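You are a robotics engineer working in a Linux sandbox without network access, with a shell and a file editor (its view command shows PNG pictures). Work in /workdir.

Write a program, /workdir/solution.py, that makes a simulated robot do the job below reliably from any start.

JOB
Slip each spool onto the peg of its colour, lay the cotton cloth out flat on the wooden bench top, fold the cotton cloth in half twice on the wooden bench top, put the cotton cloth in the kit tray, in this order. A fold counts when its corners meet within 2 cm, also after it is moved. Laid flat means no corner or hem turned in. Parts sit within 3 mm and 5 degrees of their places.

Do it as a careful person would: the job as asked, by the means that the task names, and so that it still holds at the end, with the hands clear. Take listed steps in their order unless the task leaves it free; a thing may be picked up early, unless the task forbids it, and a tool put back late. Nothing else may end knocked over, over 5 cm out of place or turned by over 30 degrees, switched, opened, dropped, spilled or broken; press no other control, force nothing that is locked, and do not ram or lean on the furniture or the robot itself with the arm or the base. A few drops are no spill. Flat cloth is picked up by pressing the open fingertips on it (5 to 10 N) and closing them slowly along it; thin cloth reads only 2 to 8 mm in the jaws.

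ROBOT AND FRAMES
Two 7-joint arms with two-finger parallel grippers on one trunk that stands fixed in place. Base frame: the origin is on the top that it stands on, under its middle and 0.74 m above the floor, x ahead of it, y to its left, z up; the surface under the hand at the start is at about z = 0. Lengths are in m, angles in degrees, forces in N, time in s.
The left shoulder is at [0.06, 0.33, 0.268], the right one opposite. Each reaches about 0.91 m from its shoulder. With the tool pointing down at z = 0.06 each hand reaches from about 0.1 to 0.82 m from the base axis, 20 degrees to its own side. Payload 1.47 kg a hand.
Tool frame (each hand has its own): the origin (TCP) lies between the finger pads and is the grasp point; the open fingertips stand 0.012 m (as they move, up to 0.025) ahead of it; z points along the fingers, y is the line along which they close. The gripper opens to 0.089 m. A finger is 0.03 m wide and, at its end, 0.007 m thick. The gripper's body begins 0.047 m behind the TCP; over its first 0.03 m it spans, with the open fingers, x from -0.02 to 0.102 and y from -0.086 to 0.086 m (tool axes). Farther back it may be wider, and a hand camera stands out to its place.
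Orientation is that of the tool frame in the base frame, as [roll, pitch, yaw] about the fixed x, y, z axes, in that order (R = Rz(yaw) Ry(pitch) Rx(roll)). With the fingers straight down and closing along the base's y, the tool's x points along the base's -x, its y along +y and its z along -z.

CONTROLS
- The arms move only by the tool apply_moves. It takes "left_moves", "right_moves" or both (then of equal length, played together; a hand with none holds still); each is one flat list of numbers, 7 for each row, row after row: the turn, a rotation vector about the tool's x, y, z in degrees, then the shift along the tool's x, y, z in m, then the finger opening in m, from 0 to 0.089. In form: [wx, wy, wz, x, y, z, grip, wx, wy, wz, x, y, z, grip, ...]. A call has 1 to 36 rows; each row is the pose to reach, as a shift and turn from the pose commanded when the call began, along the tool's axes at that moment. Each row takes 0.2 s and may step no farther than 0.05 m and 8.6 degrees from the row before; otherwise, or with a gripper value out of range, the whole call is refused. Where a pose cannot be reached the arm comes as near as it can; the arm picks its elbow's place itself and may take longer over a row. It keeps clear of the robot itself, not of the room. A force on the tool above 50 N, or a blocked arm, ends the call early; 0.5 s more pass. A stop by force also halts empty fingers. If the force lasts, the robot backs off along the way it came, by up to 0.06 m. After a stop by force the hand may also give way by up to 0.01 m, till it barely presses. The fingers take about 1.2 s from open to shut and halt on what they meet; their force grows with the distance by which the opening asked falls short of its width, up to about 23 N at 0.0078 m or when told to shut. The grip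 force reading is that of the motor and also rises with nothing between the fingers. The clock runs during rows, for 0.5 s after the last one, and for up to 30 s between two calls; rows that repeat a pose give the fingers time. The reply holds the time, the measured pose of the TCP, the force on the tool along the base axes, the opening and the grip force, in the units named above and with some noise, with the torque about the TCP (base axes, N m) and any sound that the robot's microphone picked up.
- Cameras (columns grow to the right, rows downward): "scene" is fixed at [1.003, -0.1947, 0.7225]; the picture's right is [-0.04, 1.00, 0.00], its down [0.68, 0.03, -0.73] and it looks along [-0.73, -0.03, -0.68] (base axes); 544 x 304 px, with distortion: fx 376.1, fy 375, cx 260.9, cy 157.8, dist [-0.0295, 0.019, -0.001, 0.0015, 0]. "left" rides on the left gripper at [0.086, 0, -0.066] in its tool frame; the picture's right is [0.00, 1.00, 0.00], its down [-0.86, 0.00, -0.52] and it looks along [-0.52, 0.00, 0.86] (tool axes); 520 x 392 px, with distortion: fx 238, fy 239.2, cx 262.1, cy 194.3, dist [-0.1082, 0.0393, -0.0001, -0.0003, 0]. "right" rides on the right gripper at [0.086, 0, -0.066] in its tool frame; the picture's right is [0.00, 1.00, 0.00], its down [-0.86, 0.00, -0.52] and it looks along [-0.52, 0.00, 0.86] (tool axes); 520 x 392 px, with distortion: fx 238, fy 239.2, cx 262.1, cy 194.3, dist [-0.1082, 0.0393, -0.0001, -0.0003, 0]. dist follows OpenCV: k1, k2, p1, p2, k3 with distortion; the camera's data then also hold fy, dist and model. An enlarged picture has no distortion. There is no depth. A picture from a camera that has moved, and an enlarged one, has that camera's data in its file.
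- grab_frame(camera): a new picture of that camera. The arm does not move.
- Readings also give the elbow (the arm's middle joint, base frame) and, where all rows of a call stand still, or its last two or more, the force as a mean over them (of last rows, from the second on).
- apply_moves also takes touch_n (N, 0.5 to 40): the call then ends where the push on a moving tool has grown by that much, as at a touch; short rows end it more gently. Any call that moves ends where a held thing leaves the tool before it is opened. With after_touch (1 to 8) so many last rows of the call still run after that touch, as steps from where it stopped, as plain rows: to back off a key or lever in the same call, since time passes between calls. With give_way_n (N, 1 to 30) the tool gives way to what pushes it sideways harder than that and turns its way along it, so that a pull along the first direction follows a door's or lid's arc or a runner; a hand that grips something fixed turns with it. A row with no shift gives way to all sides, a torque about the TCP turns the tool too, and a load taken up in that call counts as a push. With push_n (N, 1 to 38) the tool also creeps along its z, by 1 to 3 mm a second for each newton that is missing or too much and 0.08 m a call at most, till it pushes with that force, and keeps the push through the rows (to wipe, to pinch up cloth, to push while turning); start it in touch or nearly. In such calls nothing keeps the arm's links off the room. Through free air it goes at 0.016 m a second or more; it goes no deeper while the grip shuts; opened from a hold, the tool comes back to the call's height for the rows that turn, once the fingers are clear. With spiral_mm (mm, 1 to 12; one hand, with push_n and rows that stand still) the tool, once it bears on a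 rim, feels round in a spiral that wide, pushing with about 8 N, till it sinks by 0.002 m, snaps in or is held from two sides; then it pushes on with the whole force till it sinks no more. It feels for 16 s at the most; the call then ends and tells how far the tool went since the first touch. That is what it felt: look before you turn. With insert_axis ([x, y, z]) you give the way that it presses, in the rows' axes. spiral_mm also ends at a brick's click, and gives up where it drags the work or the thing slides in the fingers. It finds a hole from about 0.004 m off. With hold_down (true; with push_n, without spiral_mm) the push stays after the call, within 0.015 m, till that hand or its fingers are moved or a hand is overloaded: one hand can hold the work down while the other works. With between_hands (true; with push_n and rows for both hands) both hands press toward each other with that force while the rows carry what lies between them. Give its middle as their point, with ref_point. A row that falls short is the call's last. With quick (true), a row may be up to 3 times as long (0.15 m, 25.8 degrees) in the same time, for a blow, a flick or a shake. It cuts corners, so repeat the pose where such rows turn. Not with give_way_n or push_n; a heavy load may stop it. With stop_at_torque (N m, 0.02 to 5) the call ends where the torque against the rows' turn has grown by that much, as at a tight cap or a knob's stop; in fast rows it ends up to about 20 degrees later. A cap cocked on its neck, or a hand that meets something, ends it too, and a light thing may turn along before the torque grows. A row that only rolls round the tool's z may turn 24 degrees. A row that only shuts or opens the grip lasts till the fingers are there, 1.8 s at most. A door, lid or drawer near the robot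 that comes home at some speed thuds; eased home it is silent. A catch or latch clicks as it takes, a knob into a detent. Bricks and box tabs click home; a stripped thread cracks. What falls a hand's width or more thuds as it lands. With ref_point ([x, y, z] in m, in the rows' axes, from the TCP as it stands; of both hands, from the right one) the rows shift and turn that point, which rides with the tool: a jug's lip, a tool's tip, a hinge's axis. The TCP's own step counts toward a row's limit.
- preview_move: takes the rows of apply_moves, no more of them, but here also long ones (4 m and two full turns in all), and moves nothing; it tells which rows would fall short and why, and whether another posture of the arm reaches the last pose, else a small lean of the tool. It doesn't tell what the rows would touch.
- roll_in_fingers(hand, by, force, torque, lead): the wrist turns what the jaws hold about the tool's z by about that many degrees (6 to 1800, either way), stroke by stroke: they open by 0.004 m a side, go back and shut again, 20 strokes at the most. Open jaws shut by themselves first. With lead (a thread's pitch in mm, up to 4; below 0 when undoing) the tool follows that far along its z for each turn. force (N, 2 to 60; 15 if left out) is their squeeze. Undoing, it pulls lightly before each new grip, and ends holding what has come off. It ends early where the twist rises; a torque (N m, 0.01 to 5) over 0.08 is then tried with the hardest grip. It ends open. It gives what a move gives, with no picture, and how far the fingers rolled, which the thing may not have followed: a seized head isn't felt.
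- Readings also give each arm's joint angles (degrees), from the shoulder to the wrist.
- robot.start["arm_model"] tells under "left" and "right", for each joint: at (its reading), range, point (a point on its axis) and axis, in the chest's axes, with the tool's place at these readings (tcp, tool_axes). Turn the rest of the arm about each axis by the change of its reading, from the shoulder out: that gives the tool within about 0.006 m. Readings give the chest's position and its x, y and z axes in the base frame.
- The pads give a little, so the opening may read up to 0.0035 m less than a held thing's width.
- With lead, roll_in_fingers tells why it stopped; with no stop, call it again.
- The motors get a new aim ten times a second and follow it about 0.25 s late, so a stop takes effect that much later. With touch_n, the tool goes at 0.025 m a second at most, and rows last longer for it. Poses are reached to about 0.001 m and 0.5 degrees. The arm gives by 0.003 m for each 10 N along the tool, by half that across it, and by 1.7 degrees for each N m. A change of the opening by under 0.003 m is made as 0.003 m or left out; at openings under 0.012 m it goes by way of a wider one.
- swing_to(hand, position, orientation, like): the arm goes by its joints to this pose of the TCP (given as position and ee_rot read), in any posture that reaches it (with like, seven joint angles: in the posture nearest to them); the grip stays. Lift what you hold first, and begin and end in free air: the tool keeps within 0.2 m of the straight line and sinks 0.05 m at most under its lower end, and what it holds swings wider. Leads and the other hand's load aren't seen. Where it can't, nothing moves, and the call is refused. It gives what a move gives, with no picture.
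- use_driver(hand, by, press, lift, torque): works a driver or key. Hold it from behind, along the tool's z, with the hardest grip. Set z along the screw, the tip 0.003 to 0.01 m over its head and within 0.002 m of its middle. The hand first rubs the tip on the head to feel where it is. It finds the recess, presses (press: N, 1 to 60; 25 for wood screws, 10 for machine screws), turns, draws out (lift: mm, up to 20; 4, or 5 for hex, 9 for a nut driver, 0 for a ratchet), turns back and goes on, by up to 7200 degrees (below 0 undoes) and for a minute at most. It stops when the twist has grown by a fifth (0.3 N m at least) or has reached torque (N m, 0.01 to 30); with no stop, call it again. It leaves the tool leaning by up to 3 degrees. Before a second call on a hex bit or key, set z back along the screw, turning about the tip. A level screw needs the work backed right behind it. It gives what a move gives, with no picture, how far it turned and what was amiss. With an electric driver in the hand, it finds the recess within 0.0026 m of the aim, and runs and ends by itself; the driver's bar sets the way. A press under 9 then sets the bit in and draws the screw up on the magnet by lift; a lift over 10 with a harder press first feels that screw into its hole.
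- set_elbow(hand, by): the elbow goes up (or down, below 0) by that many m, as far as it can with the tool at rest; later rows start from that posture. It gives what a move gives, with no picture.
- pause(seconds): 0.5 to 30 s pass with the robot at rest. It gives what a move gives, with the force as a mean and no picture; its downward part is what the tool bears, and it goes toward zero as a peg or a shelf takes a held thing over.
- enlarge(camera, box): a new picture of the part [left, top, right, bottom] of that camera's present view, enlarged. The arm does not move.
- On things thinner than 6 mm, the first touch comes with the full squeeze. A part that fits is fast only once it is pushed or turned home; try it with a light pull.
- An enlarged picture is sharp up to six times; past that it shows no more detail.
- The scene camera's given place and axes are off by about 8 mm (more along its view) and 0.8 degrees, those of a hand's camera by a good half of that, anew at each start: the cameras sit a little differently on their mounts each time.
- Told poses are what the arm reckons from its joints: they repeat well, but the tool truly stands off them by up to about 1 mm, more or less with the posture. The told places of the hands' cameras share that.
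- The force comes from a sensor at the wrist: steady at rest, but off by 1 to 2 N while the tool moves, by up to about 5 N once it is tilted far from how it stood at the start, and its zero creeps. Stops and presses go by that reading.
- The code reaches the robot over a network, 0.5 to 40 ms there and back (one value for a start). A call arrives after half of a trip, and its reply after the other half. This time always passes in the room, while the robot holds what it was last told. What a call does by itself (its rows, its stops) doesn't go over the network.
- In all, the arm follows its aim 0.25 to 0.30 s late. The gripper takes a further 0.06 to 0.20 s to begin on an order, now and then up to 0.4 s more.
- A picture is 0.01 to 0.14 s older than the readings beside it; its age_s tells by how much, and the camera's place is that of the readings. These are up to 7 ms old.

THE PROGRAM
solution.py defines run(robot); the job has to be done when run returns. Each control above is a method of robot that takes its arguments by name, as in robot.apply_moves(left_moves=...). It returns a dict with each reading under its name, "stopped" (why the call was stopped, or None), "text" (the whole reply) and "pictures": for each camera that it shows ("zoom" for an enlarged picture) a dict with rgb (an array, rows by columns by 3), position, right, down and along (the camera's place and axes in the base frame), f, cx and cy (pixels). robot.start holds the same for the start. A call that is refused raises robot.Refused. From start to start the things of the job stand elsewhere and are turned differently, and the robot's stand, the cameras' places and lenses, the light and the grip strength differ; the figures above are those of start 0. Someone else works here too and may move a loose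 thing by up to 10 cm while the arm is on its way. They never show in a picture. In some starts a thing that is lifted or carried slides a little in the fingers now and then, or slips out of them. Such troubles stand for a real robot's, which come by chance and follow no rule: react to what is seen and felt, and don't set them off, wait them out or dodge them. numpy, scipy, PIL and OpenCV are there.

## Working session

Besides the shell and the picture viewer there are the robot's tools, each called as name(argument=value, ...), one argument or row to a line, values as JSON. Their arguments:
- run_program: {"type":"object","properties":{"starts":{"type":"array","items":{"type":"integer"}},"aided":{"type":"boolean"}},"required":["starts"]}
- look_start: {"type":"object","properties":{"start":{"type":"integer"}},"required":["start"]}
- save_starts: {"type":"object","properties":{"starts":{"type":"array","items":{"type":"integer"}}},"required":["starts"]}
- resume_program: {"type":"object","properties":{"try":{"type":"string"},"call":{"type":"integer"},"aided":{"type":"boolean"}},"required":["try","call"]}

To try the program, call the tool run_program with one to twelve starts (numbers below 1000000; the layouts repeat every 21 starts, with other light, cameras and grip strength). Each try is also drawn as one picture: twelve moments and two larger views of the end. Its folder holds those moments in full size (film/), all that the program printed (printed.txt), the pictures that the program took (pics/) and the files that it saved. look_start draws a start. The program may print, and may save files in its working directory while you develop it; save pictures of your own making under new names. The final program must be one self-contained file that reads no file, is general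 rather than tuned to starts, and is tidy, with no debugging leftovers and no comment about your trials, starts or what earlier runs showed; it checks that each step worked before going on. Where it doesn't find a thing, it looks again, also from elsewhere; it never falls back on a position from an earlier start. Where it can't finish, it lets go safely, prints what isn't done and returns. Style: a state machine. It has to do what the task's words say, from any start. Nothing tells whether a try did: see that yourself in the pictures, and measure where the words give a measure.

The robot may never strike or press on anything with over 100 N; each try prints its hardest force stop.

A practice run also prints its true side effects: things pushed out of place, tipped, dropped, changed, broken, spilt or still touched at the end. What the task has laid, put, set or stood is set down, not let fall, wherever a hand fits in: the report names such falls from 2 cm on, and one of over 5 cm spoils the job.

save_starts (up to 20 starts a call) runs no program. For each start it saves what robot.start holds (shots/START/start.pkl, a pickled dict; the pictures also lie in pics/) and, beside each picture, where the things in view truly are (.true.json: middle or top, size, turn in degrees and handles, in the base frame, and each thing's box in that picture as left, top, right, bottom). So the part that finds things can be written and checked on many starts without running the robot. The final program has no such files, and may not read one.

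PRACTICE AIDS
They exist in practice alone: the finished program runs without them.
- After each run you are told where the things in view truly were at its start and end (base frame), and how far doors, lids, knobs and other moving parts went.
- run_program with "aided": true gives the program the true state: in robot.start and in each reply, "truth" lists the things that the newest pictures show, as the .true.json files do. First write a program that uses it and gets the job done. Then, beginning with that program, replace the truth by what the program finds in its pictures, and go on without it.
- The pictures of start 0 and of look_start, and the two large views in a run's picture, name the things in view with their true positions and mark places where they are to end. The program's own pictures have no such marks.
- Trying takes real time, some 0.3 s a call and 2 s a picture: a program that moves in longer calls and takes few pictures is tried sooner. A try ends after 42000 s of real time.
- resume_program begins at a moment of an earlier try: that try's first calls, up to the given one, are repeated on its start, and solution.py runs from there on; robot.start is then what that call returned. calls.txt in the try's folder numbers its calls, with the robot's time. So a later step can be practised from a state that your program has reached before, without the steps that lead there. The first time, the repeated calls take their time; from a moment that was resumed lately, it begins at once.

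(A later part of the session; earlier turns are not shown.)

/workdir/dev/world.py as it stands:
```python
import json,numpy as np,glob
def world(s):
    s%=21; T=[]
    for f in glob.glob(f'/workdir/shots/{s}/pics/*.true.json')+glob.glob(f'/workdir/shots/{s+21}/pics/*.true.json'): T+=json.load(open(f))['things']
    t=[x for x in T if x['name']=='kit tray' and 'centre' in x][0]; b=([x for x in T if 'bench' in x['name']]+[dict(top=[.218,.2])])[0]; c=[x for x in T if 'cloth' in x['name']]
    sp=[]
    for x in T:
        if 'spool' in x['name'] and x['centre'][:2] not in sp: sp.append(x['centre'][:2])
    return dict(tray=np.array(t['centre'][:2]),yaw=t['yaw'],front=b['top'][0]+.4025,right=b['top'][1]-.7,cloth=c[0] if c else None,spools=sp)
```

```bash
cd /workdir; cat src/b_sight.py src/d_outline.py
```

```text
# ---------------------------------------------------------------- pictures

class View:
    """A picture with the place of its camera. Its colours are scaled so that the bench's wood is (1, 1, 1).

    `fix` is the mounting error of the camera: a shift and a rotation vector in the frame of the tool.
    """

    def __init__(self, picture, tool, wood, fix=np.zeros(6)):
        self.picture, self.tool, self.wood = picture, tool, wood
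        self.rgb = ((picture['rgb'] + 4.0) / wood).astype(np.float32)
        turn = tool @ Rotation.from_rotvec(fix[3:]).as_matrix() @ tool.T
        self.position = np.array(picture['position']) + tool @ fix[:3]
        self.axes = turn @ np.array([picture['right'], picture['down'], picture['along']], float).T
        self.matrix = np.array([[picture['f'], 0, picture['cx']], [0, picture.get('fy', picture['f']), picture['cy']], [0, 0, 1.0]])
        self.lens = np.array(picture.get('dist', np.zeros(5)), float)

    def placed(self, position, axes):
        other = copy.copy(self)
        other.position, other.axes = position, axes
        return other

    def refixed(self, fix):
        plain = np.array([self.picture[k] for k in ('right', 'down', 'along')], float).T
        return self.placed(self.picture['position'] + self.tool @ fix[:3],
                           self.tool @ Rotation.from_rotvec(fix[3:]).as_matrix() @ self.tool.T @ plain)

    def project(self, points):
        seen = (np.asarray(points, float) - self.position) @ self.axes
        flat = seen[..., :2] / np.maximum(seen[..., 2:], 1e-3)
        x, y = np.moveaxis(np.clip(flat, -2, 2), -1, 0)
        k1, k2, p1, p2, k3 = self.lens
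        r2 = x * x + y * y
        gain = 1 + r2 * (k1 + r2 * (k2 + r2 * k3))
        bent = np.stack([x * gain + 2 * p1 * x * y + p2 * (r2 + 2 * x * x), y * gain + p1 * (r2 + 2 * y * y) + 2 * p2 * x * y], -1)
        return bent * self.matrix.diagonal()[:2] + self.matrix[:2, 2]

    def ground(self, pixels):
        flat = cv2.undistortPoints(np.asarray(pixels, float).reshape(-1, 1, 2), self.matrix, self.lens)[:, 0]
        rays = np.c_[flat, np.ones(len(flat))] @ self.axes.T
        return self.position[:2] - rays[:, :2] * self.position[2] / np.minimum(rays[:, 2:], -1e-3)

    def middle(self):
        return self.ground([self.matrix[0, 2], 0.7 * self.matrix[1, 2]])[0]

    def sample(self, places, z):
        """The colours at these places (rows by columns by 2) and heights, and which of them are in the picture."""
        pixels = self.project(np.dstack([places, np.broadcast_to(z, places.shape[:2])])).astype(np.float32)
        inside = np.all((pixels > 2) & (pixels < np.array(self.rgb.shape[1::-1]) - 3), axis=-1)
        rgb = cv2.remap(self.rgb, pixels[..., 0], pixels[..., 1], cv2.INTER_CUBIC)
        return np.where(inside[..., None], np.maximum(rgb, 0.02), np.float32(1)), inside


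class Chart:
    """A raster over the bench: columns run along `heading`, rows along the direction 90 degrees to its left."""

    def __init__(self, centre, half, step, heading=0.0):
        self.centre, self.step = np.array(centre[:2], float), step
        self.axes = np.array([towards(heading), towards(heading + 90)])
        self.middle = np.round(np.broadcast_to(half, 2) / step)
        columns, rows = np.meshgrid(*(np.arange(2 * m + 1) for m in self.middle))
        self.points = self.place(np.stack([columns, rows], -1))

    def place(self, pixels):
        return self.centre + (np.asarray(pixels) - self.middle) * self.step @ self.axes

    def pixel(self, points):
        return (np.asarray(points) - self.centre) @ self.axes.T / self.step + self.middle

    def read(self, image, points):
        return ndimage.map_coordinates(image.astype(np.float32), np.moveaxis(self.pixel(points), -1, 0)[::-1], order=1)

    def ring_mean(self, image, inner, outer):
        span = np.arange(-int(outer / self.step), int(outer / self.step) + 1) * self.step
        radius = np.hypot(span, span[:, None])
        ring = (radius >= inner) & (radius <= outer)
        return cv2.filter2D(image.astype(np.float32), -1, ring / ring.sum())

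    def peaks(self, score, least, apart):
        best = (score > least) & (score == ndimage.maximum_filter(score, 2 * int(apart / self.step) + 1))
        found = []
        for point in self.points[best][np.argsort(-score[best])]:
            if all(dist(point, other) > apart for other in found):
                found.append(point)
        return found


def blur(image, sigma):
    return cv2.GaussianBlur(image.astype(np.float32), (0, 0), sigma)


def disc(radius):
    return cv2.getStructuringElement(cv2.MORPH_ELLIPSE, (2 * int(radius) + 1,) * 2)


def tint(rgb):
    return np.log(rgb[..., ::2] / rgb[..., 1:2])


def off_tint(rgb, wanted):
    return np.linalg.norm(tint(rgb) - wanted, axis=-1)


def is_wood(rgb):
    return (off_tint(rgb, (0, 0)) < 0.17) & (rgb[..., 1] > 0.4)


def wood_colour(rgb):
    """The colour of the wood in a raw picture, or None if there is too little of it."""
    red, green, blue = np.moveaxis(blur(rgb, 1.5), -1, 0)
    wood = (red > 1.12 * blue) & (red > 1.02 * green) & (red < 1.5 * green) & (blue > 0.5 * red) & (red > 70) & (red < 250)
    return np.median(rgb[wood], axis=0) + 4.0 if wood.mean() > 0.2 else None


def wood_grain(chart, view):
    """The fine pattern of the wood as seen on the bench's plane, and where there is wood."""
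    rgb, inside = view.sample(chart.points, 0.0)
    wood = cv2.erode((inside & is_wood(blur(rgb, 1))).astype(np.uint8), disc(2)).astype(np.float32)
    light = np.log(rgb[..., 1:].mean(-1))
    grain = (blur(light, 0.8) - blur(light * wood, 4) / (blur(wood, 4) + 1e-6)) * wood
    return np.clip(grain, -0.04, 0.04), wood > 0


def match_grain(chart, first, second, reach, size=14):
    """Patches of wood seen in both pictures: their places in each, and how firmly the grain pins them down."""
    (a, in_a), (b, in_b) = first, second
    both = cv2.blur((in_a & in_b).astype(np.float32), (2 * size + 1,) * 2)
    edge, found = size + reach, []
    for row, column in itertools.product(*(range(edge, length - edge, size) for length in a.shape)):
        if both[row, column] < 0.9:
            continue
        patch = a[row - size:row + size + 1, column - size:column + size + 1]
        score = cv2.matchTemplate(b[row - edge:row + edge + 1, column - edge:column + edge + 1], patch, cv2.TM_CCOEFF_NORMED)
        i, j = np.unravel_index(score.argmax(), score.shape)
        if score[i, j] < 0.55 or not (0 < i < 2 * reach and 0 < j < 2 * reach):
            continue
        s = score[i - 1:i + 2, j - 1:j + 2].astype(float)
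        cross = (s[2, 2] + s[0, 0] - s[2, 0] - s[0, 2]) / 4
        peak = -np.array([[s[1, 0] + s[1, 2] - 2 * s[1, 1], cross], [cross, s[0, 1] + s[2, 1] - 2 * s[1, 1]]])
        if np.linalg.eigvalsh(peak)[0] > 0.005:
            shift = np.linalg.solve(peak, [(s[1, 2] - s[1, 0]) / 2, (s[2, 1] - s[0, 1]) / 2]) + [j - reach, i - reach]
            found.append(([*chart.place([column, row]), 0], [*chart.place([column, row] + shift), 0],
                          np.linalg.cholesky(peak / (1.05 - s[1, 1])) / chart.step))
    return found


def calibrate(views, chart, bare):
    """The mounting error that makes the bare wood look the same in all views of a hand camera, or None."""
    fix = np.zeros(6)
    for reach in (12, 6, 3):
        now = [view.refixed(fix) for view in views]
        grains = [(grain, wood & bare) for grain, wood in (wood_grain(chart, view) for view in now)]
        pairs = []
        for i, j in itertools.combinations(range(len(views)), 2):
            found = match_grain(chart, grains[i], grains[j], reach)
            if found:
                here, there, firm = map(np.array, zip(*found))
                pairs.append((i, j, now[i].project(here), now[j].project(there), firm))
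        if not pairs:
            return None

        def misfit(guess):
            seen = [view.refixed(guess) for view in views]
            apart = [np.einsum('ni,nij->nj', seen[i].ground(a) - seen[j].ground(b), firm).ravel() for i, j, a, b, firm in pairs]
            return np.concatenate(apart + [guess / 0.04])

        for scale in (0.2 * reach, 0.05 * reach):
            fix = optimize.least_squares(misfit, fix, loss='cauchy', f_scale=scale, x_scale=0.01, ftol=1e-5).x
    return fix if np.sum(np.abs(misfit(fix)).reshape(-1, 2).max(1) < 0.4) > 60 else None


def bench_edges(views, chart):
    """The front and the right edge of the bench: beyond them, the wood of the floor shifts from view to view."""
    alike, power = 0.0, 0.0
    for (a, in_a), (b, in_b) in itertools.combinations([wood_grain(chart, view) for view in views], 2):
        alike, power = alike + a * b, power + (a * a + b * b) / 2 * (in_a & in_b)
    vote = np.where(power > 0, blur(alike, 2) / (blur(power, 2) + 1e-9) - 0.4, -0.02)
    front, right = vote.shape[1] - 1, 0
    for _ in range(2):
        front = np.cumsum(vote[right:].sum(0)).argmax()
        right = len(vote) - 1 - np.cumsum(vote[::-1, :front].sum(1)).argmax()
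    return chart.place([front, right]) + [-0.011, 0.015]


class Eyes:
    """The two hand cameras."""

    def __init__(self, rig):
        self.rig = rig
        self.fix = {hand: np.zeros(6) for hand in HANDS}
        self.wood, self.mount = {}, {}

    def _view(self, hand, picture):
        wood = wood_colour(picture['rgb'])
        if wood is not None:
            self.wood[hand] = wood
        return View(picture, self.rig.axes(hand), self.wood.get(hand, np.array([205.0, 171.0, 140.0])), self.fix[hand])

    def wide(self, hand):
        view = self._view(hand, self.rig.call('grab_frame', camera=hand)['pictures'][hand])
        plain = view.refixed(np.zeros(6))
        self.mount[hand] = plain.placed(view.tool.T @ (plain.position - self.rig.position(hand)), view.tool.T @ plain.axes)
        return view

    def close(self, hand, centre, half, heights=(0.0,)):
        """An enlarged picture of what lies within `half` of this place."""
        mount, tool = self.mount[hand], self.rig.axes(hand)
        camera = mount.placed(self.rig.position(hand) + tool @ mount.position, tool @ mount.axes)
        pixels = camera.project([[*(centre[:2] + half * towards(a)), z] for a in range(0, 360, 30) for z in heights])
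        frame = np.array(mount.rgb.shape[1::-1])
        size = frame * np.clip((np.ptp(pixels, axis=0) / frame).max(), 0.17, 1.0)
        corner = np.clip((pixels.min(0) + pixels.max(0) - size) / 2, 0, frame - size)
        if size[0] > 0.85 * frame[0]:
            return self.wide(hand)
        box = [int(v) for v in (*corner, *(corner + size))]
        return self._view(hand, self.rig.call('enlarge', camera=hand, box=box)['pictures']['zoom'])


# ---------------------------------------------------------------- finding the cloth

BLUE = (-0.35, 0.62)
SIZE = 0.355
STRIPE_PITCH = 0.0236

Corner = collections.namedtuple('Corner', 'place index inward onward clean')
Corner.__doc__ = """A point of the outline, with the directions of the outline before and after it, both leading away from it."""


def fit_line(points):
    """A point and a direction; strays count little."""
    line = cv2.fitLine((points * 1000).astype(np.float32), cv2.DIST_FAIR, 1.0, 0.01, 0.01).ravel().astype(float)
    return line[2:] / 1000, line[:2] * np.sign(line[:2] @ (points[-1] - points[0]) + 1e-12)


def crossing(first, second):
    (a, u), (b, v) = first, second
    return a + u * ((b - a) @ perp(v)) / (u @ perp(v))


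def cloth_mask(chart, view):
    """Where blue cloth and its white stripes are, and where the picture shows nothing of the bench."""
    rgb, inside = view.sample(chart.points, 0.003)
    rgb = blur(rgb, 0.6)
    red, blue = np.moveaxis(tint(rgb), -1, 0)
    dyed = cv2.morphologyEx(((blue - red > 0.68) & (red < -0.15) & (blue > 0.35)).astype(np.uint8), cv2.MORPH_OPEN, disc(1))
    black = cv2.morphologyEx(((rgb[..., 2] < 0.45) & (dyed == 0)).astype(np.uint8), cv2.MORPH_OPEN, disc(0.004 / chart.step))
    near = cv2.dilate(dyed, disc(0.014 / chart.step)) > 0
    mask = near & (blue - red > 0.3) & (red < -0.08) & (blue > 0.1) & (black == 0)
    return rgb, cv2.morphologyEx(mask.astype(np.uint8), cv2.MORPH_OPEN, disc(1)), ~inside | (black > 0)


class Cloth:
    """The cloth as seen from above: its outline (anticlockwise, a point each millimetre) and the run of its stripes."""

    def __init__(self, view, centre, half):
        self.view, self.chart = view, Chart(centre, half, max(0.001, half / 350))
        rgb, mask, hidden = cloth_mask(self.chart, view)
        contours = cv2.findContours(mask, cv2.RETR_EXTERNAL, cv2.CHAIN_APPROX_NONE)[0]
        contour = max(contours, key=cv2.contourArea, default=np.zeros((1, 1, 2), np.int32))
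        self.area = cv2.contourArea(contour) * self.chart.step ** 2
        if self.area < 0.001:
            raise Trouble('the cloth is not in view')
        self.mask = cv2.drawContours(np.zeros_like(mask), [contour], -1, 1, -1)
        self.centre = self.chart.points[self.mask > 0].mean(0)
        line = ndimage.gaussian_filter1d(self.chart.place(contour[::-1, 0]), 1.2, axis=0, mode='wrap')
        run = np.r_[0, np.cumsum(np.linalg.norm(np.diff(line, axis=0), axis=1))]
        self.outline = np.array([np.interp(np.arange(0, run[-1], 0.001), run, axis) for axis in line.T]).T
        hidden = cv2.dilate(np.pad(hidden[1:-1, 1:-1], 1, constant_values=True).astype(np.uint8), disc(4))
        self.cut = self.chart.read(hidden, self.outline) > 0
        self.white = blur(np.log(rgb[..., 0] / rgb[..., 2]), 0.8)
        down, right = np.gradient(self.white)
        core = cv2.erode(self.mask, disc(0.0055 / self.chart.step))
        self.flow = np.array([down ** 2 - right ** 2, -2 * down * right, down ** 2 + right ** 2]) * core

    def along(self, first, last):
        return self.outline[np.arange(first, last, np.sign(last - first)) % len(self.outline)]

    def stripes(self, centre, radius):
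        """The direction of the stripes near this place, and how well they agree on it (0 to 1)."""
        near = cv2.circle(np.zeros_like(self.mask), np.round(self.chart.pixel(centre)).astype(int), int(radius / self.chart.step), 1, -1)
        flow = self.flow[:, near > 0].sum(1)
        return towards(bearing(flow) / 2), np.hypot(*flow[:2]) / (flow[2] + 1e-9)

    def corners(self):
        """The points where the outline turns. A clean one is square, with straight edges and stripes along one of them."""
        before, after = (np.roll(self.outline, k, axis=0) - self.outline for k in (20, -20))
        angle = np.degrees(np.arctan2(after[:, 0] * before[:, 1] - after[:, 1] * before[:, 0], np.sum(after * before, axis=1))) % 360
        found = []
        for i in np.flatnonzero((angle < 140) & (angle == ndimage.minimum_filter1d(angle, 31, mode='wrap'))):
            if self.cut[np.arange(i - 25, i + 25) % len(self.cut)].any():
                continue
            arms = [self.along(i + 5 * way, i + 42 * way) for way in (-1, 1)]
            lines = [fit_line(arm) for arm in arms]
            (_, inward), (_, onward) = lines
            crooked = max(np.std((arm - point) @ perp(way)) for arm, (point, way) in zip(arms, lines))
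            run, even = self.stripes(self.outline[i] + 0.022 * (inward + onward), 0.02)
            askew = min(abs(run @ inward), abs(run @ onward))
            clean = even * np.exp(-(inward @ onward / 0.35) ** 2 - (crooked / 0.002) ** 2 - (askew / 0.35) ** 2)
            place = crossing(*lines) if clean > 0.4 else self.outline[i]
            found.append(Corner(place, i, inward, onward, float(clean)))
        return found

    def hems(self):
        """Pairs of corners that may end one hem across the stripes, the likeliest first, as (worth, first, second)."""
        count = len(self.outline)
        tangent = np.roll(self.outline, -5, axis=0) - np.roll(self.outline, 5, axis=0)
        doubled = 2 * np.arctan2(tangent[:, 1], tangent[:, 0])
        flow = [self.chart.read(blur(part, 0.005 / self.chart.step), self.outline) for part in self.flow]
        square = -(flow[0] * np.cos(doubled) + flow[1] * np.sin(doubled)) / (flow[2] + 1e-9)
        found = []
        for a, b in itertools.permutations(self.corners(), 2):
            arc = np.arange(a.index, a.index + (b.index - a.index) % count) % count
            if dist(a.place, b.place) < 0.11:
                continue
            worth = np.sum(square[arc] + 0.2) / 355 - max(len(arc) - 380, 0) / 100
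            for corner, hem in ((a, a.onward), (b, b.inward)):
                run = self.stripes(corner.place + 0.022 * (corner.inward + corner.onward), 0.02)[0]
                worth += corner.clean * (0.5 if abs(run @ hem) < 0.7 else 0.15)
            found.append((worth, a, b))
        return sorted(found, key=lambda pair: -pair[0])

    def frame(self):
        """The four straight edges nearest to the outline: their crossings (anticlockwise), and how far the outline falls short of each."""
        box = cv2.boxPoints(cv2.minAreaRect((self.outline * 1000).astype(np.float32))) / 1000
        nearest = sorted(np.linalg.norm(self.outline - corner, axis=1).argmin() for corner in box)
        lines = []
        for first, last in zip(nearest, nearest[1:] + [nearest[0] + len(self.outline)]):
            if last - first < 40:
                return None
            lines.append(fit_line(self.along(first + 10, last - 10)))
        if any(abs(lines[k - 1][1] @ lines[k][1]) > 0.5 for k in range(4)):
            return None
        corners = np.array([crossing(lines[k - 1], lines[k]) for k in range(4)])
        return corners, np.array([np.linalg.norm(self.outline - corner, axis=1).min() for corner in corners])

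    def rectangle(self, short, long, gap):
        """The corners (anticlockwise), if the cloth fills a rectangle whose shorter and longer sides lie in these ranges."""
        frame = self.frame()
        if frame is None or self.cut.any():
            return None
        corners, gaps = frame
        sides = np.sort(np.linalg.norm(corners - np.roll(corners, 1, axis=0), axis=1))
        fits = short[0] <= sides[0] and sides[1] <= short[1] and long[0] <= sides[2] and sides[3] <= long[1]
        filled = self.area / cv2.contourArea(corners.astype(np.float32))
        return corners if fits and gaps.max() <= gap and filled > 0.95 else None


def stripe_crest(view, place, across):
    """How far the middle of the nearest white stripe lies from this place, in the direction `across`."""
    chart = Chart(place, [0.04, 0.013], 0.001, bearing(across))
    rgb = view.sample(chart.points, 0.005)[0]
    white = np.log(rgb[..., 0] / rgb[..., 2]).mean(0)
    weight = np.hanning(len(white))
    offsets = (np.arange(len(white)) - chart.middle[0]) * chart.step
    wave = np.sum(weight * (white - np.average(white, weights=weight)) * np.exp(2j * np.pi * offsets / STRIPE_PITCH))
    return np.angle(wave) * STRIPE_PITCH / (2 * np.pi)
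```

```bash
cd /workdir; cat src/e_bench.py src/g_cloth.py
```

```text
# ---------------------------------------------------------------- the workplace

class Workplace:
    """The bench, the tray and the cloth as last seen, and the ways to look at them."""
    SURVEY = [(0.45, 0.4, 0.28, -70, 0), (0.45, 0.28, 0.4, 0, 12), (0.48, 0.18, 0.28, 70, 0), (0.5, 0.16, 0.17, 40, 0)]

    def __init__(self, rig):
        self.rig, self.eyes = rig, Eyes(rig)
        self.front = self.tray = self.cloth_at = None

    def tour(self, poses, aside=0.0):
        """Pictures from both hands at each of these mirrored poses."""
        views = {hand: [] for hand in HANDS}
        for x, y, z, turn, lean in poses:
            if self.rig.reach({h: dict(p=[x + aside, (y + aside) * SIDE[h], z], yaw=180 + turn * SIDE[h], lean=(lean, 0), grip=OPEN, ease=True)
                               for h in HANDS}):
                for hand in HANDS:
                    views[hand].append(self.eyes.wide(hand))
        return views

    def survey(self, aside):
        """Finds the tray, the cloth and the edges of the bench, and how the hand cameras sit on their mounts."""
        views = self.tour(self.SURVEY, aside)
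        self.tray = self._any_tray(views['left'] + views['right'])
        for hand in HANDS:
            chart = Chart([0.42, 0.3 * SIDE[hand]], [0.3, 0.55], 0.002)
            fix = calibrate(views[hand], chart, self.tray.distance(chart.points) > 0.03)
            if fix is None:
                raise Trouble(f'the {hand} camera sees too little bare wood')
            self.eyes.fix[hand] = fix
            views[hand] = [view.refixed(fix) for view in views[hand]]
        self.front, self.rig.right_edge = bench_edges(views['right'], Chart([0.5, -0.5], [0.25, 0.5], 0.002))
        self.cloth_at = self._any_cloth(views['right'] + views['left'])

    def _any_tray(self, views):
        """The tray from these views, or else from a better look at where they show its coloured discs."""
        def better():
            discs = [point for view in views for point, _ in find_discs(view, view.middle(), 0.35)]
            for turn in (0, 35, -35) if discs else ():
                yield self.look(np.median(discs, axis=0), 0.3, turn=turn)

        for view in itertools.chain(sorted(views, key=lambda view: -view.position[2])[:4], better()):
            tray = find_tray(view, view.middle(), 0.35, self.tray)
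            if tray:
                return tray
        raise Trouble('the tray is not in view')

    def _any_cloth(self, views):
        seen = []
        for view in views:
            with contextlib.suppress(Trouble):
                seen.append(Cloth(view, view.middle(), 0.5))
        if not seen:
            raise Trouble('the cloth is not in view')
        return max(seen, key=lambda cloth: cloth.area).centre

    def room(self, points):
        """How far these points are inside the free part of the bench top."""
        points = np.asarray(points)
        posts = [np.linalg.norm(points - post, axis=-1) - 0.075 for post in [arm.base for arm in self.rig.arm.values()] + [(0, 0)]]
        return np.min([self.front - points[..., 0], points[..., 1] - self.rig.right_edge, self.tray.distance(points) - 0.004, *posts], axis=0)

    def strain(self, hand, points, near=0.24, far=0.66):
        """How far these points are outside the ring in which the hand works easily."""
        radius = np.linalg.norm(points - self.rig.arm[hand].base, axis=-1)
        return np.maximum(near - radius, 0) + np.maximum(radius - far, 0)

    def stations(self, back, ahead, half, headings, cost):
        """Places and headings at which a strip from `back` to `ahead` lies on the free bench, the cheapest first."""
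        centres = Chart([0.42, -0.15], [0.16, 0.4], 0.01).points.reshape(-1, 2)
        strip = np.array(list(itertools.product(np.linspace(back, ahead, 7), np.linspace(-half, half, 7))))
        found = []
        for heading in headings:
            room = self.room(centres[:, None] + strip @ [towards(heading), towards(heading + 90)]).min(1)
            costs = np.where(room < 0, np.inf, cost(centres, heading) + 2 * np.maximum(0.025 - room, 0))
            for _ in range(3):
                best = costs.argmin()
                if np.isfinite(costs[best]):
                    found.append((costs[best], centres[best], heading))
                costs[np.linalg.norm(centres - centres[best], axis=1) < 0.035] = np.inf
        return [station[1:] for station in sorted(found, key=lambda station: station[0])]

    def parked(self, hand, azimuth=5):
        heading = SIDE[hand] * azimuth
        return dict(p=[*(self.rig.arm[hand].base + 0.42 * towards(heading)), 0.27], yaw=heading + 180, grip=OPEN)

    def alone(self, hand, way, *stages):
        """Takes one hand to this waypoint and parks the other clear of it and of the stages after it. Returns whether it did."""
        return any(self.rig.reach({hand: way, OTHER[hand]: self.parked(OTHER[hand], azimuth)}, *stages) for azimuth in (5, 30, 55))

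    def look(self, centre, half, heading=None, turn=0, hand=None, grip=OPEN):
        """A picture from above of what lies within `half` of this place, square to `heading` if that is given."""
        hands = [hand] if hand else HANDS if centre[1] > 0.05 else HANDS[::-1]
        height = np.clip(half / 0.46, 0.25, 0.53)
        for hand, shift in itertools.product(hands, (0, 0.04, -0.04, 0.08, -0.08, 0.12, -0.12, 0.16, -0.16, 0.2, -0.2, 0.25, -0.25)):
            yaw = self.rig.arm[hand].azimuth(centre) + 180 + turn
            if heading is not None:
                yaw += (heading - yaw + 45) % 90 - 45
            lean = (np.degrees(np.arctan2(shift, height)) - 17) * towards(yaw)
            tcp = [*(centre - shift * towards(yaw)), height] - tool_axes(yaw, *lean) @ self.eyes.mount[hand].position
            if self.alone(hand, dict(p=tcp, yaw=yaw, lean=lean, grip=grip)):
                return self.eyes.close(hand, centre, half)
        raise Trouble('no place to look from')

    def see_tray(self, hand=None, grip=OPEN):
        for half, turn in ((0.2, 0), (0.3, 35), (0.3, -35)):
            view = self.look(self.tray.centre, half, turn=turn, hand=hand, grip=grip)
            tray = find_tray(view, self.tray.centre, half + 0.05, self.tray)
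            if tray:
                self.tray = tray
                return view
        raise Trouble('the tray is not in view')

    def see_cloth(self, half=0.25, heading=None):
        """The cloth from above; where a part of it is out of sight, from elsewhere too."""
        seen = []
        for turn in (0, 0, 40, -40):
            try:
                seen.append(Cloth(self.look(self.cloth_at, half, heading, turn), self.cloth_at, half + 0.1))
            except Trouble:
                self.cloth_at, heading = self._any_cloth(sum(self.tour(self.SURVEY[:3]).values(), [])), None
                continue
            self.cloth_at, half, heading = seen[-1].centre, min(half + 0.06, 0.3), None
            if not seen[-1].cut.any():
                return seen[-1]
        if not seen:
            raise Trouble('the cloth is not in view')
        return max(seen, key=lambda cloth: cloth.area)


# ---------------------------------------------------------------- handling the cloth

def abreast(middle, heading, span, z, yaws, lean=(0, 0), splay=None, **more):
    """Waypoints for both hands, `span` apart along `heading` (from right to left); yaws count from that heading."""
    across = towards(heading)
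    return {h: dict(p=[*(middle + SIDE[h] * across * span / 2), z], yaw=heading + yaws[h],
                    lean=np.array(lean) - SIDE[h] * (splay[h] if splay else 0) * across, **more) for h in HANDS}


def in_turn(*steps):
    return {hand: [step[hand] for step in steps] for hand in steps[0]}


def both(*ways):
    return {hand: list(ways) for hand in HANDS}


def at_height(way, z, **more):
    return dict(way, tip=[*way['tip'][:2], z], **more)


def leftwards(heading):
    """The heading square to this one that points to the left arm's side."""
    return wrap(heading + 90 if abs(wrap(heading)) <= 90 else heading - 90)


class Fingers:
    """Pinching cloth up from the bench, and letting go of it."""
    JAWS = 0.05
    ONE_LAYER = 0.0014

    def __init__(self, rig, place):
        self.rig, self.place = rig, place

    def grips(self, hand, spot, closing, jaws=JAWS):
        """The ways to stand the open fingers on this spot, closing along this heading, each with its cost."""
        found, azimuth = [], self.rig.arm[hand].azimuth(spot)
        for yaw, lean in itertools.product((closing + 90, closing - 90), (0, 12, -12, 24, -24)):
            way = dict(tip=[*(spot + 0.008 * np.sign(lean) * towards(yaw)), 0.008], yaw=yaw, lean=lean * towards(yaw), grip=jaws)
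            pose = self.rig.pose_at(hand, way)
            if self.rig.posture(hand, pose) is not None:
                found.append((abs(lean) / 12 + abs(wrap(yaw - azimuth - 180)) / 200, way))
        return sorted(found, key=lambda grip: grip[0])

    def stances(self, grips):
        """The safe ways to use one of these grips for each hand at once, the cheapest for each set of yaws."""
        found = {}
        for picks in sorted(itertools.product(*grips.values()), key=lambda picks: sum(cost for cost, _ in picks)):
            ways = {hand: way for hand, (_, way) in zip(grips, picks)}
            yaws = tuple(way['yaw'] for way in ways.values())
            state = yaws not in found and self.rig.stance(self.hover(ways))
            if state and self.rig.can(self.descent(ways), state=state):
                found[yaws] = ways
        return list(found.values())

    @staticmethod
    def hover(ways):
        return {hand: at_height(way, 0.075, ease=True) for hand, way in ways.items()}

    @staticmethod
    def descent(ways):
        return {hand: [at_height(way, 0.022), way] for hand, way in ways.items()}

    def pinch(self, ways, deeper):
        """From above these waypoints, pinches the cloth up. A hand that stays empty tries again, shifted by `deeper`."""
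        rig = self.rig
        for attempt in range(3):
            rig.go(self.descent(ways))
            rig.move({h: [dict(rows=5), dict(grip=0.0)] for h in ways}, push_n=7)
            if any(rig.width(h) > 0.018 for h in ways):
                rig.move({h: [dict(rows=2, grip=rig.width(h) * (rig.width(h) > 0.018)), dict(grip=0.0)] for h in ways}, push_n=7)
            rig.move({h: dict(by=[0, 0, 0.014], grip=0.0, rows=2) for h in ways})
            ways = {h: dict(way, tip=np.add(way['tip'], [*deeper[h], 0]), grip=way['grip'] + 0.006)
                    for h, way in ways.items() if rig.width(h) < self.ONE_LAYER}
            if not ways:
                return
            rig.move({h: [dict(grip=way['grip']), at_height(way, 0.03)] for h, way in ways.items()})
        raise Trouble('the fingers did not get hold of the cloth')

    def check_hold(self, hands=HANDS):
        if any(self.rig.width(hand) < 0.001 for hand in hands):
            raise Trouble('the cloth slipped out of the fingers')

    def let_go(self, towards_place):
        """Lowers whatever cloth is still held onto the bench, opens the fingers and lifts the hands off."""
        rig = self.rig
        shut = [hand for hand in HANDS if rig.grip[hand] < 0.004]
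        if shut:
            middle = np.mean([rig.position(hand) for hand in shut], axis=0)
            for share in (1, 0.5, 0) if middle[2] > 0.12 else ():
                ways = {h: [dict(by=[*(share * (towards_place - middle[:2])), 0], ease=True), dict(z=0.08, ease=True)] for h in shut}
                if rig.can(ways):
                    rig.move(ways)
                    break
            ways = {h: dict(z=0.034, step=0.005, ease=True) for h in shut}
            if rig.can(ways):
                rig.move(ways, touch_n=5)
            rig.move({hand: dict(grip=0.03, rows=2) for hand in shut})
        rig.rise(HANDS, 0.12)


class Spreading:
    """Lays the cloth flat: hangs it from the two corners of a hem, draws it onto the bench and smooths those corners out."""
    TAUT = 0.327

    def __init__(self, rig, place, fingers):
        self.rig, self.place, self.fingers = rig, place, fingers
        self.lead = None

    def stations(self, heading):
        def cost(centres, turned):
            t, across = towards(turned), towards(leftwards(turned))
            strain = sum(weight * self.place.strain(hand, centres + s * t + SIDE[hand] * across * self.TAUT / 2)
                         for hand in HANDS for s, weight in ((-0.215, 0.5), (-0.147, 1), (0.147, 1)))
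            return strain + 0.001 * abs(turned - heading) + 0.1 * np.linalg.norm(centres - [0.41, -0.07], axis=1)

        return self.place.stations(-0.205, 0.18, 0.18, heading + np.array([0, -8, 8, -15, 15, -25, 25]), cost)

    def home(self):
        stations = self.stations(0)
        if not stations:
            raise Trouble('no room for the cloth on the bench')
        return stations[0][0]

    @staticmethod
    def spot(corner, first):
        """Where to pinch the first or second corner of a hem, and the heading from there out over the hem."""
        bisector, turn = bearing(corner.inward + corner.onward), 45 if first else -45
        inset = 0.014 if corner.clean > 0.4 else 0.022
        return corner.place + inset * towards(bisector - turn) + (Fingers.JAWS / 2 + 0.005) * towards(bisector + turn), bisector + turn + 180

    def spread(self, cloth):
        """Lays the cloth by its likeliest hem; if both hands cannot get at that, draws one corner nearer."""
        def worth(hem):
            outward = -perp(unit(hem[2].place - hem[1].place))
            return hem[0] - (0 if self.lead is None else 0.2 * outward @ self.lead)

        hems = sorted(cloth.hems(), key=worth, reverse=True)
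        for hem in hems[:3]:
            if worth(hem) > worth(hems[0]) - 0.5 and self.lay_by(*hem[1:]):
                return True
        home, pulls = self.home(), []
        if hems:
            ends = self.share_out(*hems[0][1:])[1]
            for hand in sorted(HANDS, key=lambda h: -self.awkward(h, ends[h][0].place)):
                pulls.append((*ends[hand], home + [-0.04, 0.14 * SIDE[hand]]))
        pulls += [(corner, True, home) for corner in sorted(cloth.corners(), key=lambda corner: -corner.clean)]
        if not any(self.draw(*pull) for pull in pulls):
            raise Trouble('no corner of the cloth is in reach')
        return False

    def awkward(self, hand, place):
        return self.place.strain(hand, place, 0.26, 0.6) + self.place.strain(OTHER[hand], place, 0.28, np.inf)

    @staticmethod
    def share_out(a, b):
        """The heading to lay the cloth in so that this hem leads, and the corner for each hand."""
        if b.place[1] > a.place[1]:
            return 0, dict(left=(b, False), right=(a, True))
        return 180, dict(left=(a, True), right=(b, False))

    def lay_by(self, a, b):
        rig, fingers = self.rig, self.fingers
        base_heading, ends = self.share_out(a, b)
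        spots = {hand: self.spot(*ends[hand]) for hand in HANDS}
        span = np.clip(dist(spots['left'][0], spots['right'][0]), 0.19, 0.29)
        stances = fingers.stances({hand: fingers.grips(hand, *spots[hand]) for hand in HANDS})
        for (centre, heading), ways in itertools.product(self.stations(base_heading)[:10], stances):
            across, t = leftwards(heading), towards(heading)
            yaws = {h: ways[h]['yaw'] + heading - spots[h][1] - across for h in HANDS}
            hang = in_turn({h: dict(z=0.1, grip=0.0, ease=True) for h in HANDS}, abreast(centre - 0.06 * t, across, span, 0.375, yaws, ease=True))
            stretch = {'left': dict(by=[*((0.345 - span) * towards(across)), 0], ease=True)}
            off = both(dict(grip=0.02, by=[*(0.008 * t), 0.002], rows=2), dict(by=[0, 0, 0.04]), dict(z=0.11, lean=(0, 0), ease=True))
            if rig.reach(fingers.hover(ways), fingers.descent(ways), hang, stretch, self.lay_path(centre, heading, yaws, self.TAUT), off):
                break
        else:
            return False
        fingers.pinch(ways, {h: 0.005 * unit(corner.inward + corner.onward) for h, (corner, _) in ends.items()})
        rig.go(hang)
        for force in (1.2, 2.5):
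            fingers.check_hold()
            if span < 0.3:
                rig.move({'left': dict(by=[*((0.345 - span) * towards(across)), 0], ease=True)}, touch_n=force)
                span = dist(rig.position('left'), rig.position('right'))
        rig.go(self.lay_path(centre, heading, yaws, span - 0.003))
        rig.move(off)
        self.place.cloth_at, self.lead = centre, t
        return True

    @staticmethod
    def lay_path(centre, heading, yaws, span):
        def at(s, z, lean, **more):
            return abreast(centre + s * towards(heading), leftwards(heading), span, z, yaws, lean * towards(heading), ease=True, **more)

        return in_turn(at(-0.215, 0.365, 0, step=0.025), at(-0.215, 0.365, 0, rows=6), at(-0.195, 0.335, 0, step=0.02),
                       at(-0.145, 0.305, 0, step=0.025), at(0.1, 0.075, 22, step=0.035), at(0.1, 0.028, 22, step=0.02))

    def draw(self, corner, first, target):
        """Draws a corner towards the target with one hand."""
        rig, fingers = self.rig, self.fingers
        inward = unit(corner.inward + corner.onward)
        spots = [self.spot(corner, first), self.spot(corner, not first), (corner.place + 0.03 * inward, bearing(inward) + 90)]
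        t = unit(target - corner.place)
        end = corner.place + t * np.clip(0.6 * dist(target, corner.place), 0.1, 0.28)
        turn = np.clip(wrap(bearing(t) - bearing(-inward)), -50, 50)
        options = [(cost + 0.5 * rank, hand, way) for rank, spot in enumerate(spots) for hand in HANDS for cost, way in fingers.grips(hand, *spot)]
        for (_, hand, way), share in itertools.product(sorted(options, key=lambda option: option[0]), (1, 0)):
            yaw = way['yaw'] + share * turn
            path = {hand: [dict(z=0.07, grip=0.0, step=0.02, ease=True),
                           dict(p=[*(end - 0.04 * t), 0.07], yaw=yaw, lean=(0, 0), step=0.025, ease=True),
                           dict(p=[*end, 0.031], step=0.02, ease=True)]}
            if self.place.alone(hand, fingers.hover({hand: way})[hand], fingers.descent({hand: way}), path):
                fingers.pinch({hand: way}, {hand: 0.005 * inward})
                rig.go(path)
                rig.move({hand: [dict(grip=0.025, rows=2), dict(z=0.11, ease=True)]})
                self.place.cloth_at, self.lead = (self.place.cloth_at + end) / 2, None
                return True
        return False

    def smooth(self, cloth):
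        """Slides the leading corners to where they belong. Returns False if the cloth does not lie well enough for that."""
        rig, frame = self.rig, cloth.frame()
        if frame is None:
            return False
        corners, gaps = frame
        order = np.argsort(corners @ self.lead)
        rear = dict(zip(('right', 'left'), sorted(corners[order[:2]], key=lambda corner: corner[1])))
        across = unit(rear['left'] - rear['right'])
        t = unit(sum(way * np.sign(way @ self.lead) for way in (perp(across), cloth.stripes(cloth.centre, 0.15)[0])))
        ideal = {h: rear[h] + SIZE * t for h in HANDS}
        real = {h: cloth.outline[np.linalg.norm(cloth.outline - ideal[h], axis=1).argmin()] for h in HANDS}
        if gaps[order[:2]].max() > 0.012 or dist(*rear.values()) < 0.335 or max(dist(real[h], ideal[h]) for h in HANDS) > 0.085:
            return False
        starts = {h: real[h] - 0.013 * t - 0.016 * SIDE[h] * across for h in HANDS}
        slides = {h: ideal[h] - real[h] + 0.005 * t + 0.004 * SIDE[h] * across for h in HANDS}
        slide = {h: [dict(rows=4), dict(by=[*slides[h], 0], step=0.008, rows=3)] for h in HANDS}
        off = both(dict(by=[0, 0, 0.02]), dict(z=0.11, ease=True))
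        for turns in itertools.product((0, 180, 90, -90), repeat=2):
            ways = {}
            for h, turn in zip(HANDS, turns):
                yaw = bearing(-t * np.sign(t[0])) + turn
                leans = [rig.arm[h].ease(np.array([*spot, 0.03, yaw, 0, 0, 0]), 21)[4:6] for spot in (starts[h], starts[h] + slides[h])]
                ways[h] = dict(tip=[*starts[h], 0.007], yaw=yaw, lean=max(leans, key=np.linalg.norm), grip=0.006, step=0.03)
            if rig.reach(Fingers.hover(ways), Fingers.descent(ways), slide, off):
                rig.go(Fingers.descent(ways))
                rig.move(slide, push_n=4)
                rig.move(off)
                return True
        return False
```

```bash
cd /workdir; cat src/i_job.py; sed -n 1,50p src/c_kit.py; cat dev/fake.py | head -120
```

```text
# ---------------------------------------------------------------- the state machine

class Job:
    """Each state is a method that does one step and returns the name of the next state."""
    LIMITS = dict(survey=3, mount_spools=8, inspect=40, spread=9, smooth=9, fold_once=4, fold_twice=7, stow=4, finish=2)

    def __init__(self, robot):
        self.rig = Rig(robot)
        self.place = Workplace(self.rig)
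        self.fingers = Fingers(self.rig, self.place)
        self.spreading, self.folding, self.stowing = (part(self.rig, self.place, self.fingers) for part in (Spreading, Folding, Stowing))
        self.visits = collections.Counter()
        self.cloth = self.corners = None
        self.folds, self.smooths_left, self.failures = 0, 0, 0
        self.done = dict.fromkeys(('spools on their pegs', 'cloth folded twice', 'cloth in the tray'), False)

    def survey(self):
        self.place.survey(aside=0.03 * (self.visits['survey'] - 1))
        return 'mount_spools'

    def mount_spools(self):
        self.place.see_tray()
        tray = self.place.tray
        self.done['spools on their pegs'] = len(tray.filled) == len(tray.pegs)
        if self.done['spools on their pegs']:
            return 'inspect'
        if not tray.loose:
            raise Trouble('a spool is missing')
        spools = Spools(self.rig, self.place)
        while tray.loose:
            spools.mount(tray.loose.pop(0))
        return 'mount_spools'

    def inspect(self):
        """Looks at the cloth, checks the step before and picks the next one."""
        lead = self.folding.lead if self.folds else self.spreading.lead
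        self.cloth = self.place.see_cloth((0.25, 0.24, 0.17)[self.folds], None if lead is None else bearing(lead))
        shape = [((0.341, 0.38), (0.341, 0.38), 0.009), ((0.16, 0.195), (0.335, 0.38), 0.016), ((0.14, 0.21), (0.14, 0.21), 0.035)][self.folds]
        self.corners = self.cloth.rectangle(*shape)
        if self.corners is None or self.failures >= 3:
            if self.folds:
                self.folds, self.spreading.lead = 0, self.folding.lead
            self.done['cloth folded twice'] = False
            return 'smooth' if self.smooths_left else 'spread'
        self.smooths_left = 0
        if self.folds < 2:
            return ('fold_once', 'fold_twice')[self.folds]
        self.done['cloth folded twice'] = True
        self.done['cloth in the tray'] = self.place.tray.distance(self.cloth.outline).max() == 0
        return 'finish' if self.done['cloth in the tray'] else 'stow'

    def spread(self):
        self.failures = 0
        self.smooths_left = 2 if self.spreading.spread(self.cloth) else 0
        return 'inspect'

    def smooth(self):
        self.smooths_left -= 1
        if self.spreading.smooth(self.cloth):
            return 'inspect'
        self.smooths_left = 0
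        return 'spread'

    def fold_once(self):
        self.folding.first(self.cloth, self.corners)
        self.folds, self.failures = 1, 0
        return 'inspect'

    def fold_twice(self):
        self.folding.second(self.corners)
        self.folds, self.failures = 2, 0
        return 'inspect'

    def stow(self):
        self.folding.closed_corner = self.stowing.stow(self.cloth, self.corners, self.folding.closed_corner)
        return 'inspect'

    def finish(self):
        self.rig.reach({hand: self.place.parked(hand) for hand in HANDS})
        return None

    def recover(self, state):
        """Lets go of what is held, and returns the state to go on with."""
        self.failures += 1
        with contextlib.suppress(Trouble):
            if state in ('survey', 'mount_spools'):
                self.failures = 0
                self.rig.rise(HANDS, 0.13)
            else:
                self.fingers.let_go(self.spreading.home())
        return state if state in ('survey', 'mount_spools', 'finish') else 'inspect'

    def run(self):
        state = 'survey'
        while state and self.visits[state] < self.LIMITS[state]:
            self.visits[state] += 1
            try:
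                state = getattr(self, state)()
            except Trouble as trouble:
                print(f'{state}: {trouble}')
                state = self.recover(state)
        missing = [part for part, done in self.done.items() if not done]
        print('Not done: ' + ', '.join(missing) if missing else 'The job is done.')


def run(robot):
    Job(robot).run()


# ---------------------------------------------------------------- finding the tray and the spools

COLOURS = {'purple': (0.11, 0.72), 'green': (-0.62, -0.12), 'yellow': (0.01, -0.61), 'red': (0.62, 0.08)}
CREAM = (-0.1, 0.02)
TRAY_FLOOR, SPOOL_TOP = 0.006, 0.048
PEG_PITCH = 0.06


def fit_circle(chart, inner, centre, radius, slack):
    """The middle of a circle of about this radius within which `inner` is high."""
    rays = np.array([towards(a) for a in range(0, 360, 6)])
    for reach in (slack, slack / 2):
        radii = radius + np.linspace(-reach, reach, 41)
        fall = -np.gradient(chart.read(inner, centre + rays[:, None] * radii[:, None]), axis=1)
        edge, terms = radii[fall.argmax(1)], np.c_[rays, np.ones(len(rays))]
        weight = sharp = np.clip(fall.max(1), 1e-6, np.median(fall.max(1)) + 1e-6)
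        for _ in range(8):
            fit = np.linalg.lstsq(terms * weight[:, None], edge * weight, rcond=None)[0]
            weight = sharp / np.hypot(1, (terms @ fit - edge) / 0.0003)
        centre, radius = centre + fit[:2], fit[2]
    return centre


def find_spools(view, centre, half, z=SPOOL_TOP):
    """Upright spools with their top at this height: an even cream ring round a dark hole."""
    chart = Chart(centre, half, float(np.clip(half / 200, 0.0004, 0.0012)))
    rgb, inside = view.sample(chart.points, z)
    light = np.log(blur(rgb, 0.7).min(-1))
    ring = chart.ring_mean(light, 0.0075, 0.0135)
    rough = np.sqrt(np.maximum(chart.ring_mean(light ** 2, 0.0075, 0.0135) - ring ** 2, 0))
    cream = (off_tint(chart.ring_mean(rgb, 0.0075, 0.0135), CREAM) < 0.15) & (chart.ring_mean(inside, 0, 0.0135) > 0.99)
    score = np.minimum(ring - chart.ring_mean(light, 0, 0.004), 0.9) - 3 * rough
    return [fit_circle(chart, -blur(np.exp(light), 1), point, 0.005, 0.0025) for point in chart.peaks(score * cream, 0.15, 0.02)]


def find_discs(view, centre, half):
    """The coloured discs at the feet of empty pegs, as (place, colour)."""
    chart = Chart(centre, half, float(np.clip(half / 150, 0.0005, 0.0015)))
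    rgb = blur(view.sample(chart.points, TRAY_FLOOR + 0.001)[0], 1)
    found = []
    for colour, wanted in COLOURS.items():
        match = off_tint(rgb, wanted) < 0.3
        score = chart.ring_mean(match, 0, 0.018) - chart.ring_mean(match, 0.024, 0.03)
        for point in chart.peaks(score, 0.72, 0.03):
            found.append((fit_circle(chart, tint(rgb) @ unit(wanted), point, 0.021, 0.004), colour))
    return found


# kinematic stand-in for the robot with a crude renderer and a scripted cloth, to catch errors offline
import pickle,numpy as np,json,glob,os,sys,cv2
from scipy.spatial.transform import Rotation
from world import world
WOOD=np.array([205.,171,140]); HANDS=('left','right')
def tinted(t,g): return WOOD*g*np.exp([t[0],0,t[1]])
def tw(a): return np.array([np.cos(np.radians(a)),np.sin(np.radians(a))])
def perp(v): return np.array([-v[1],v[0]])
def unit(v): return v/np.linalg.norm(v)
class Fake:
    class Refused(Exception): pass
    def __init__(s,n,ns):
        s.start=pickle.load(open(f'/workdir/shots/{n}/start.pkl','rb')); s.ns=ns; s.w=w=world(n); s.rng=np.random.default_rng(n)
        s.r=dict(s.start); s.r['pictures']={}
        s.arm={h:ns['Arm'](h,s.start['arm_model'][h],np.array(s.start['chest position'])) for h in HANDS}
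        t=cv2.GaussianBlur(s.rng.normal(size=(1200,1200)).astype(np.float32),(0,0),2.0); s.tex=1+0.035*t/t.std()
        u=tw(w['yaw']); v=perp(u); s.cols=list(ns['COLOURS'].values())
        s.pegs=[w['tray']+0.1275*v+a*u for a in (.09,.03,-.03,-.09)]
        sp=[]
        for p in w['spools']:
            if all(np.linalg.norm(np.subtract(p,q))>0.02 for q in sp): sp.append(np.array(p))
        s.spools=sp; s.held={h:None for h in HANDS}; s.lays=0; s.closed={}
        c=np.array(w['cloth']['own_corners'])[:,:2]; s.hem(c[2],c[3],0.13); s.log=[]
    def hem(s,a,b,depth):
        e=unit(b-a); n=perp(e); s.poly=np.array([a,b,b+n*0.06,(a+b)/2+n*depth*0.8,a+n*0.06]); s.origin=(a+b)/2; s.e=e
    def rect(s,c,t,L,W,e,origin):
        p=perp(t); s.poly=np.array([c+t*L/2*i+p*W/2*j for i,j in ((1,-1),(1,1),(-1,1),(-1,-1))]); s.e=e; s.origin=origin
    def R(s,h): return Rotation.from_euler('xyz',s.r[h+'_ee_rot'],degrees=True).as_matrix()
    def P(s,h): return np.array(s.r[h+'_position'])
    def _set(s,h,p,R,q):
        s.r[h+'_position']=list(p); s.r[h+'_ee_rot']=list(Rotation.from_matrix(R).as_euler('xyz',degrees=True)); s.r[h+'_joint angles']=list(q)
    def swing_to(s,hand,position,orientation,like):
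        s._set(hand,position,Rotation.from_euler('xyz',orientation,degrees=True).as_matrix(),like); s.r['time_s']=round(s.r['time_s']+3.5,1); return dict(s.r)
    def apply_moves(s,left_moves=None,right_moves=None,**o):
        tag=s.ns['Dev'].tag; before={h:(s.P(h),s.R(h)) for h in HANDS}; released=[]
        if left_moves and right_moves: assert len(left_moves)==len(right_moves)
        for h,m in (('left',left_moves),('right',right_moves)):
            if m is None: continue
            m=np.array(m).reshape(-1,7); p0=s.P(h); R0=s.R(h); q=np.array(s.r[h+'_joint angles']); pp,Rp=p0,R0; assert len(m)<=36
            if tag=='spread' and h=='left' and o.get('touch_n',9)<2: m=m.copy(); d=np.linalg.norm(p0-s.P('right')); m[:,3:6]*=(0.329-d)/(0.345-d)
            for row in m:
                p=p0+R0@row[3:6]; R=R0@Rotation.from_rotvec(row[:3],degrees=True).as_matrix()
                assert np.linalg.norm(p-pp)<=0.05 and s.ns['turn_between'](R,Rp)<=8.6,('row too long',np.linalg.norm(p-pp),s.ns['turn_between'](R,Rp))
                q2=s.arm[h].inverse(q,p,R,steps=30,spare=0); q=q if q2 is None else q2; pp,Rp=p,R
            s._set(h,p,R,q); g=m[-1,6]; pad=(p+0.012*R[:,2])
            if g==0 and s.held[h] is None:
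                k=[i for i,x in enumerate(s.spools) if np.linalg.norm(x-pad[:2])<0.01]
                s.held[h]=k[0] if k and tag=='mount_spools' else 'cloth'; s.closed[h]=pad[:2]
            elif g>0.01 and s.held[h] is not None:
                if s.held[h]=='cloth': released.append(h)
                else: s.spools[s.held[h]]=(before[h][0]+0.012*before[h][1][:,2])[:2]
                s.held[h]=None
            s.r[h+'_width']=g if s.held[h] is None else 0.004 if s.held[h]=='cloth' else 0.033; s.r[h+'_gripper_force']=22 if g==0 else 0
            if tag=='smooth' and 'push_n' in o and h=='left': c,t=s.flat; s.rect(c,t,0.355,0.355,perp(t),c)
        if released:
            mid=np.mean([before[h][0][:2] for h in released],axis=0); lean=unit(sum(before[h][1][:2,2] for h in released)+1e-9)
            e=unit(before['left'][0][:2]-before['right'][0][:2]); t=perp(e)*np.sign(perp(e)@lean)
            if tag=='spread' and len(released)==2:
                s.lays+=1; c=mid-0.1*t; s.flat=c,t; s.rect(c-0.018*t,t,0.319,0.355,e,c)
                if s.lays<int(os.environ.get('LAYS',1)): p=s.poly; s.poly=np.array([p[0],p[1]-0.06*perp(t),p[1]-0.06*t,p[2],p[3]])
            elif tag=='spread':
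                a,b=s.poly[:2].copy(); d=mid-s.closed[released[0]]; near=np.linalg.norm(a-s.closed[released[0]])<np.linalg.norm(b-s.closed[released[0]])
                if near: a=a+d; b=a+unit(b-a)*min(np.linalg.norm(b-a),0.28)
                else: b=b+d; a=b+unit(a-b)*min(np.linalg.norm(b-a),0.28)
                s.hem(a,b,0.16)
            elif tag=='fold_once': t=-t; c=mid-0.088*t; s.rect(c,t,0.177,0.355,e*np.sign(s.e@(s.closed['left']-s.closed['right'])),c)
            elif tag=='fold_twice':
                t=s.ns['Dev'].job.folding.lead; c=mid-0.082*t+0.009*e; s.rect(c,t,0.177,0.177,t,c)
            elif tag=='stow':
                d=s.ns['Dev'].job.place.tray.bay; t=tw(s.w['yaw']); s.rect(d,t,0.177,0.177,t,d)
        s.r['time_s']=round(s.r['time_s']+0.5+0.2*(len(left_moves or right_moves)//7),1); return dict(s.r)
    def pause(s,seconds): return dict(s.r)
    def camera(s,h):
        R=s.R(h); return dict(position=s.P(h)+R@[0.086,0,-0.066],right=R@[0,1,0.],down=R@[-0.8562,0,-0.5167],along=R@[-0.5167,0,0.8562],f=238.,cx=262.1,cy=194.3)
    def render(s,c):
        X,Y=np.meshgrid((np.arange(520)-c['cx'])/c['f'],(np.arange(392)-c['cy'])/c['f']); ray=X[...,None]*c['right']+Y[...,None]*c['down']+c['along']
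        k=-1/np.minimum(ray[...,2:],-1e-3); at=lambda z:c['position'][:2]+ray[...,:2]*k*(c['position'][2]-z)
        p=at(0); on=(p[...,0]<s.w['front']+0.011)&(p[...,1]>s.w['right']-0.015); q=np.where(on[...,None],p,at(-0.74)); q=((q+1.2)/0.002).astype(np.float32)
        im=cv2.remap(s.tex,q[...,0],q[...,1],cv2.INTER_LINEAR,borderMode=cv2.BORDER_WRAP)[...,None]*WOOD
        def disc(x,r,z,col):
            d=at(z)-x; im[d[...,0]**2+d[...,1]**2<r*r]=col
        for x,col in zip(s.pegs,s.cols): disc(x,0.021,0.007,tinted(col,0.5))
        p=at(0.003); inside=np.zeros(p.shape[:2],bool)
        for a,b in zip(s.poly,np.roll(s.poly,-1,0)):
            inside^=((a[1]>p[...,1])!=(b[1]>p[...,1]))&(p[...,0]<(b[0]-a[0])*(p[...,1]-a[1])/(b[1]-a[1]+1e-12)+a[0])
        white=np.cos(2*np.pi*((p-s.origin)@s.e-0.0045)/0.0236)>0.75
        im[inside]=tinted((-0.45,0.65),0.55); im[inside&white]=tinted((-0.2,0.25),1.1)
        for i,x in enumerate(s.spools):
            if i in s.held.values(): continue
            for z in (0.008,0.016,0.024,0.032,0.04): disc(x,0.015,z,tinted(s.cols[i],0.5))
            disc(x,0.017,0.048,tinted((-0.1,0.02),1.2)); disc(x,0.005,0.048,WOOD*0.3)
        return dict(c,rgb=np.clip(cv2.GaussianBlur(im,(0,0),0.6)-4,0,255).astype(np.uint8))
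    def grab_frame(s,camera): return dict(stopped=None,pictures={camera:s.render(s.camera(camera))})
    def enlarge(s,camera,box):
        c=s.camera(camera); k=520/(box[2]-box[0])/1.07; assert min(box)>=0 and box[2]<=520 and box[3]<=392
        c.update(f=238*k,cx=260+(c['cx']-(box[0]+box[2])/2)*k,cy=196+(c['cy']-(box[1]+box[3])/2)*k); return dict(stopped=None,pictures={'zoom':s.render(c)})
def load(n,path='/workdir/solution.py'):
    os.makedirs(f'/tmp/start{n}',exist_ok=True); os.chdir(f'/tmp/start{n}')
    ns={}; exec(compile(open(path).read(),path,'exec'),ns); return ns
```

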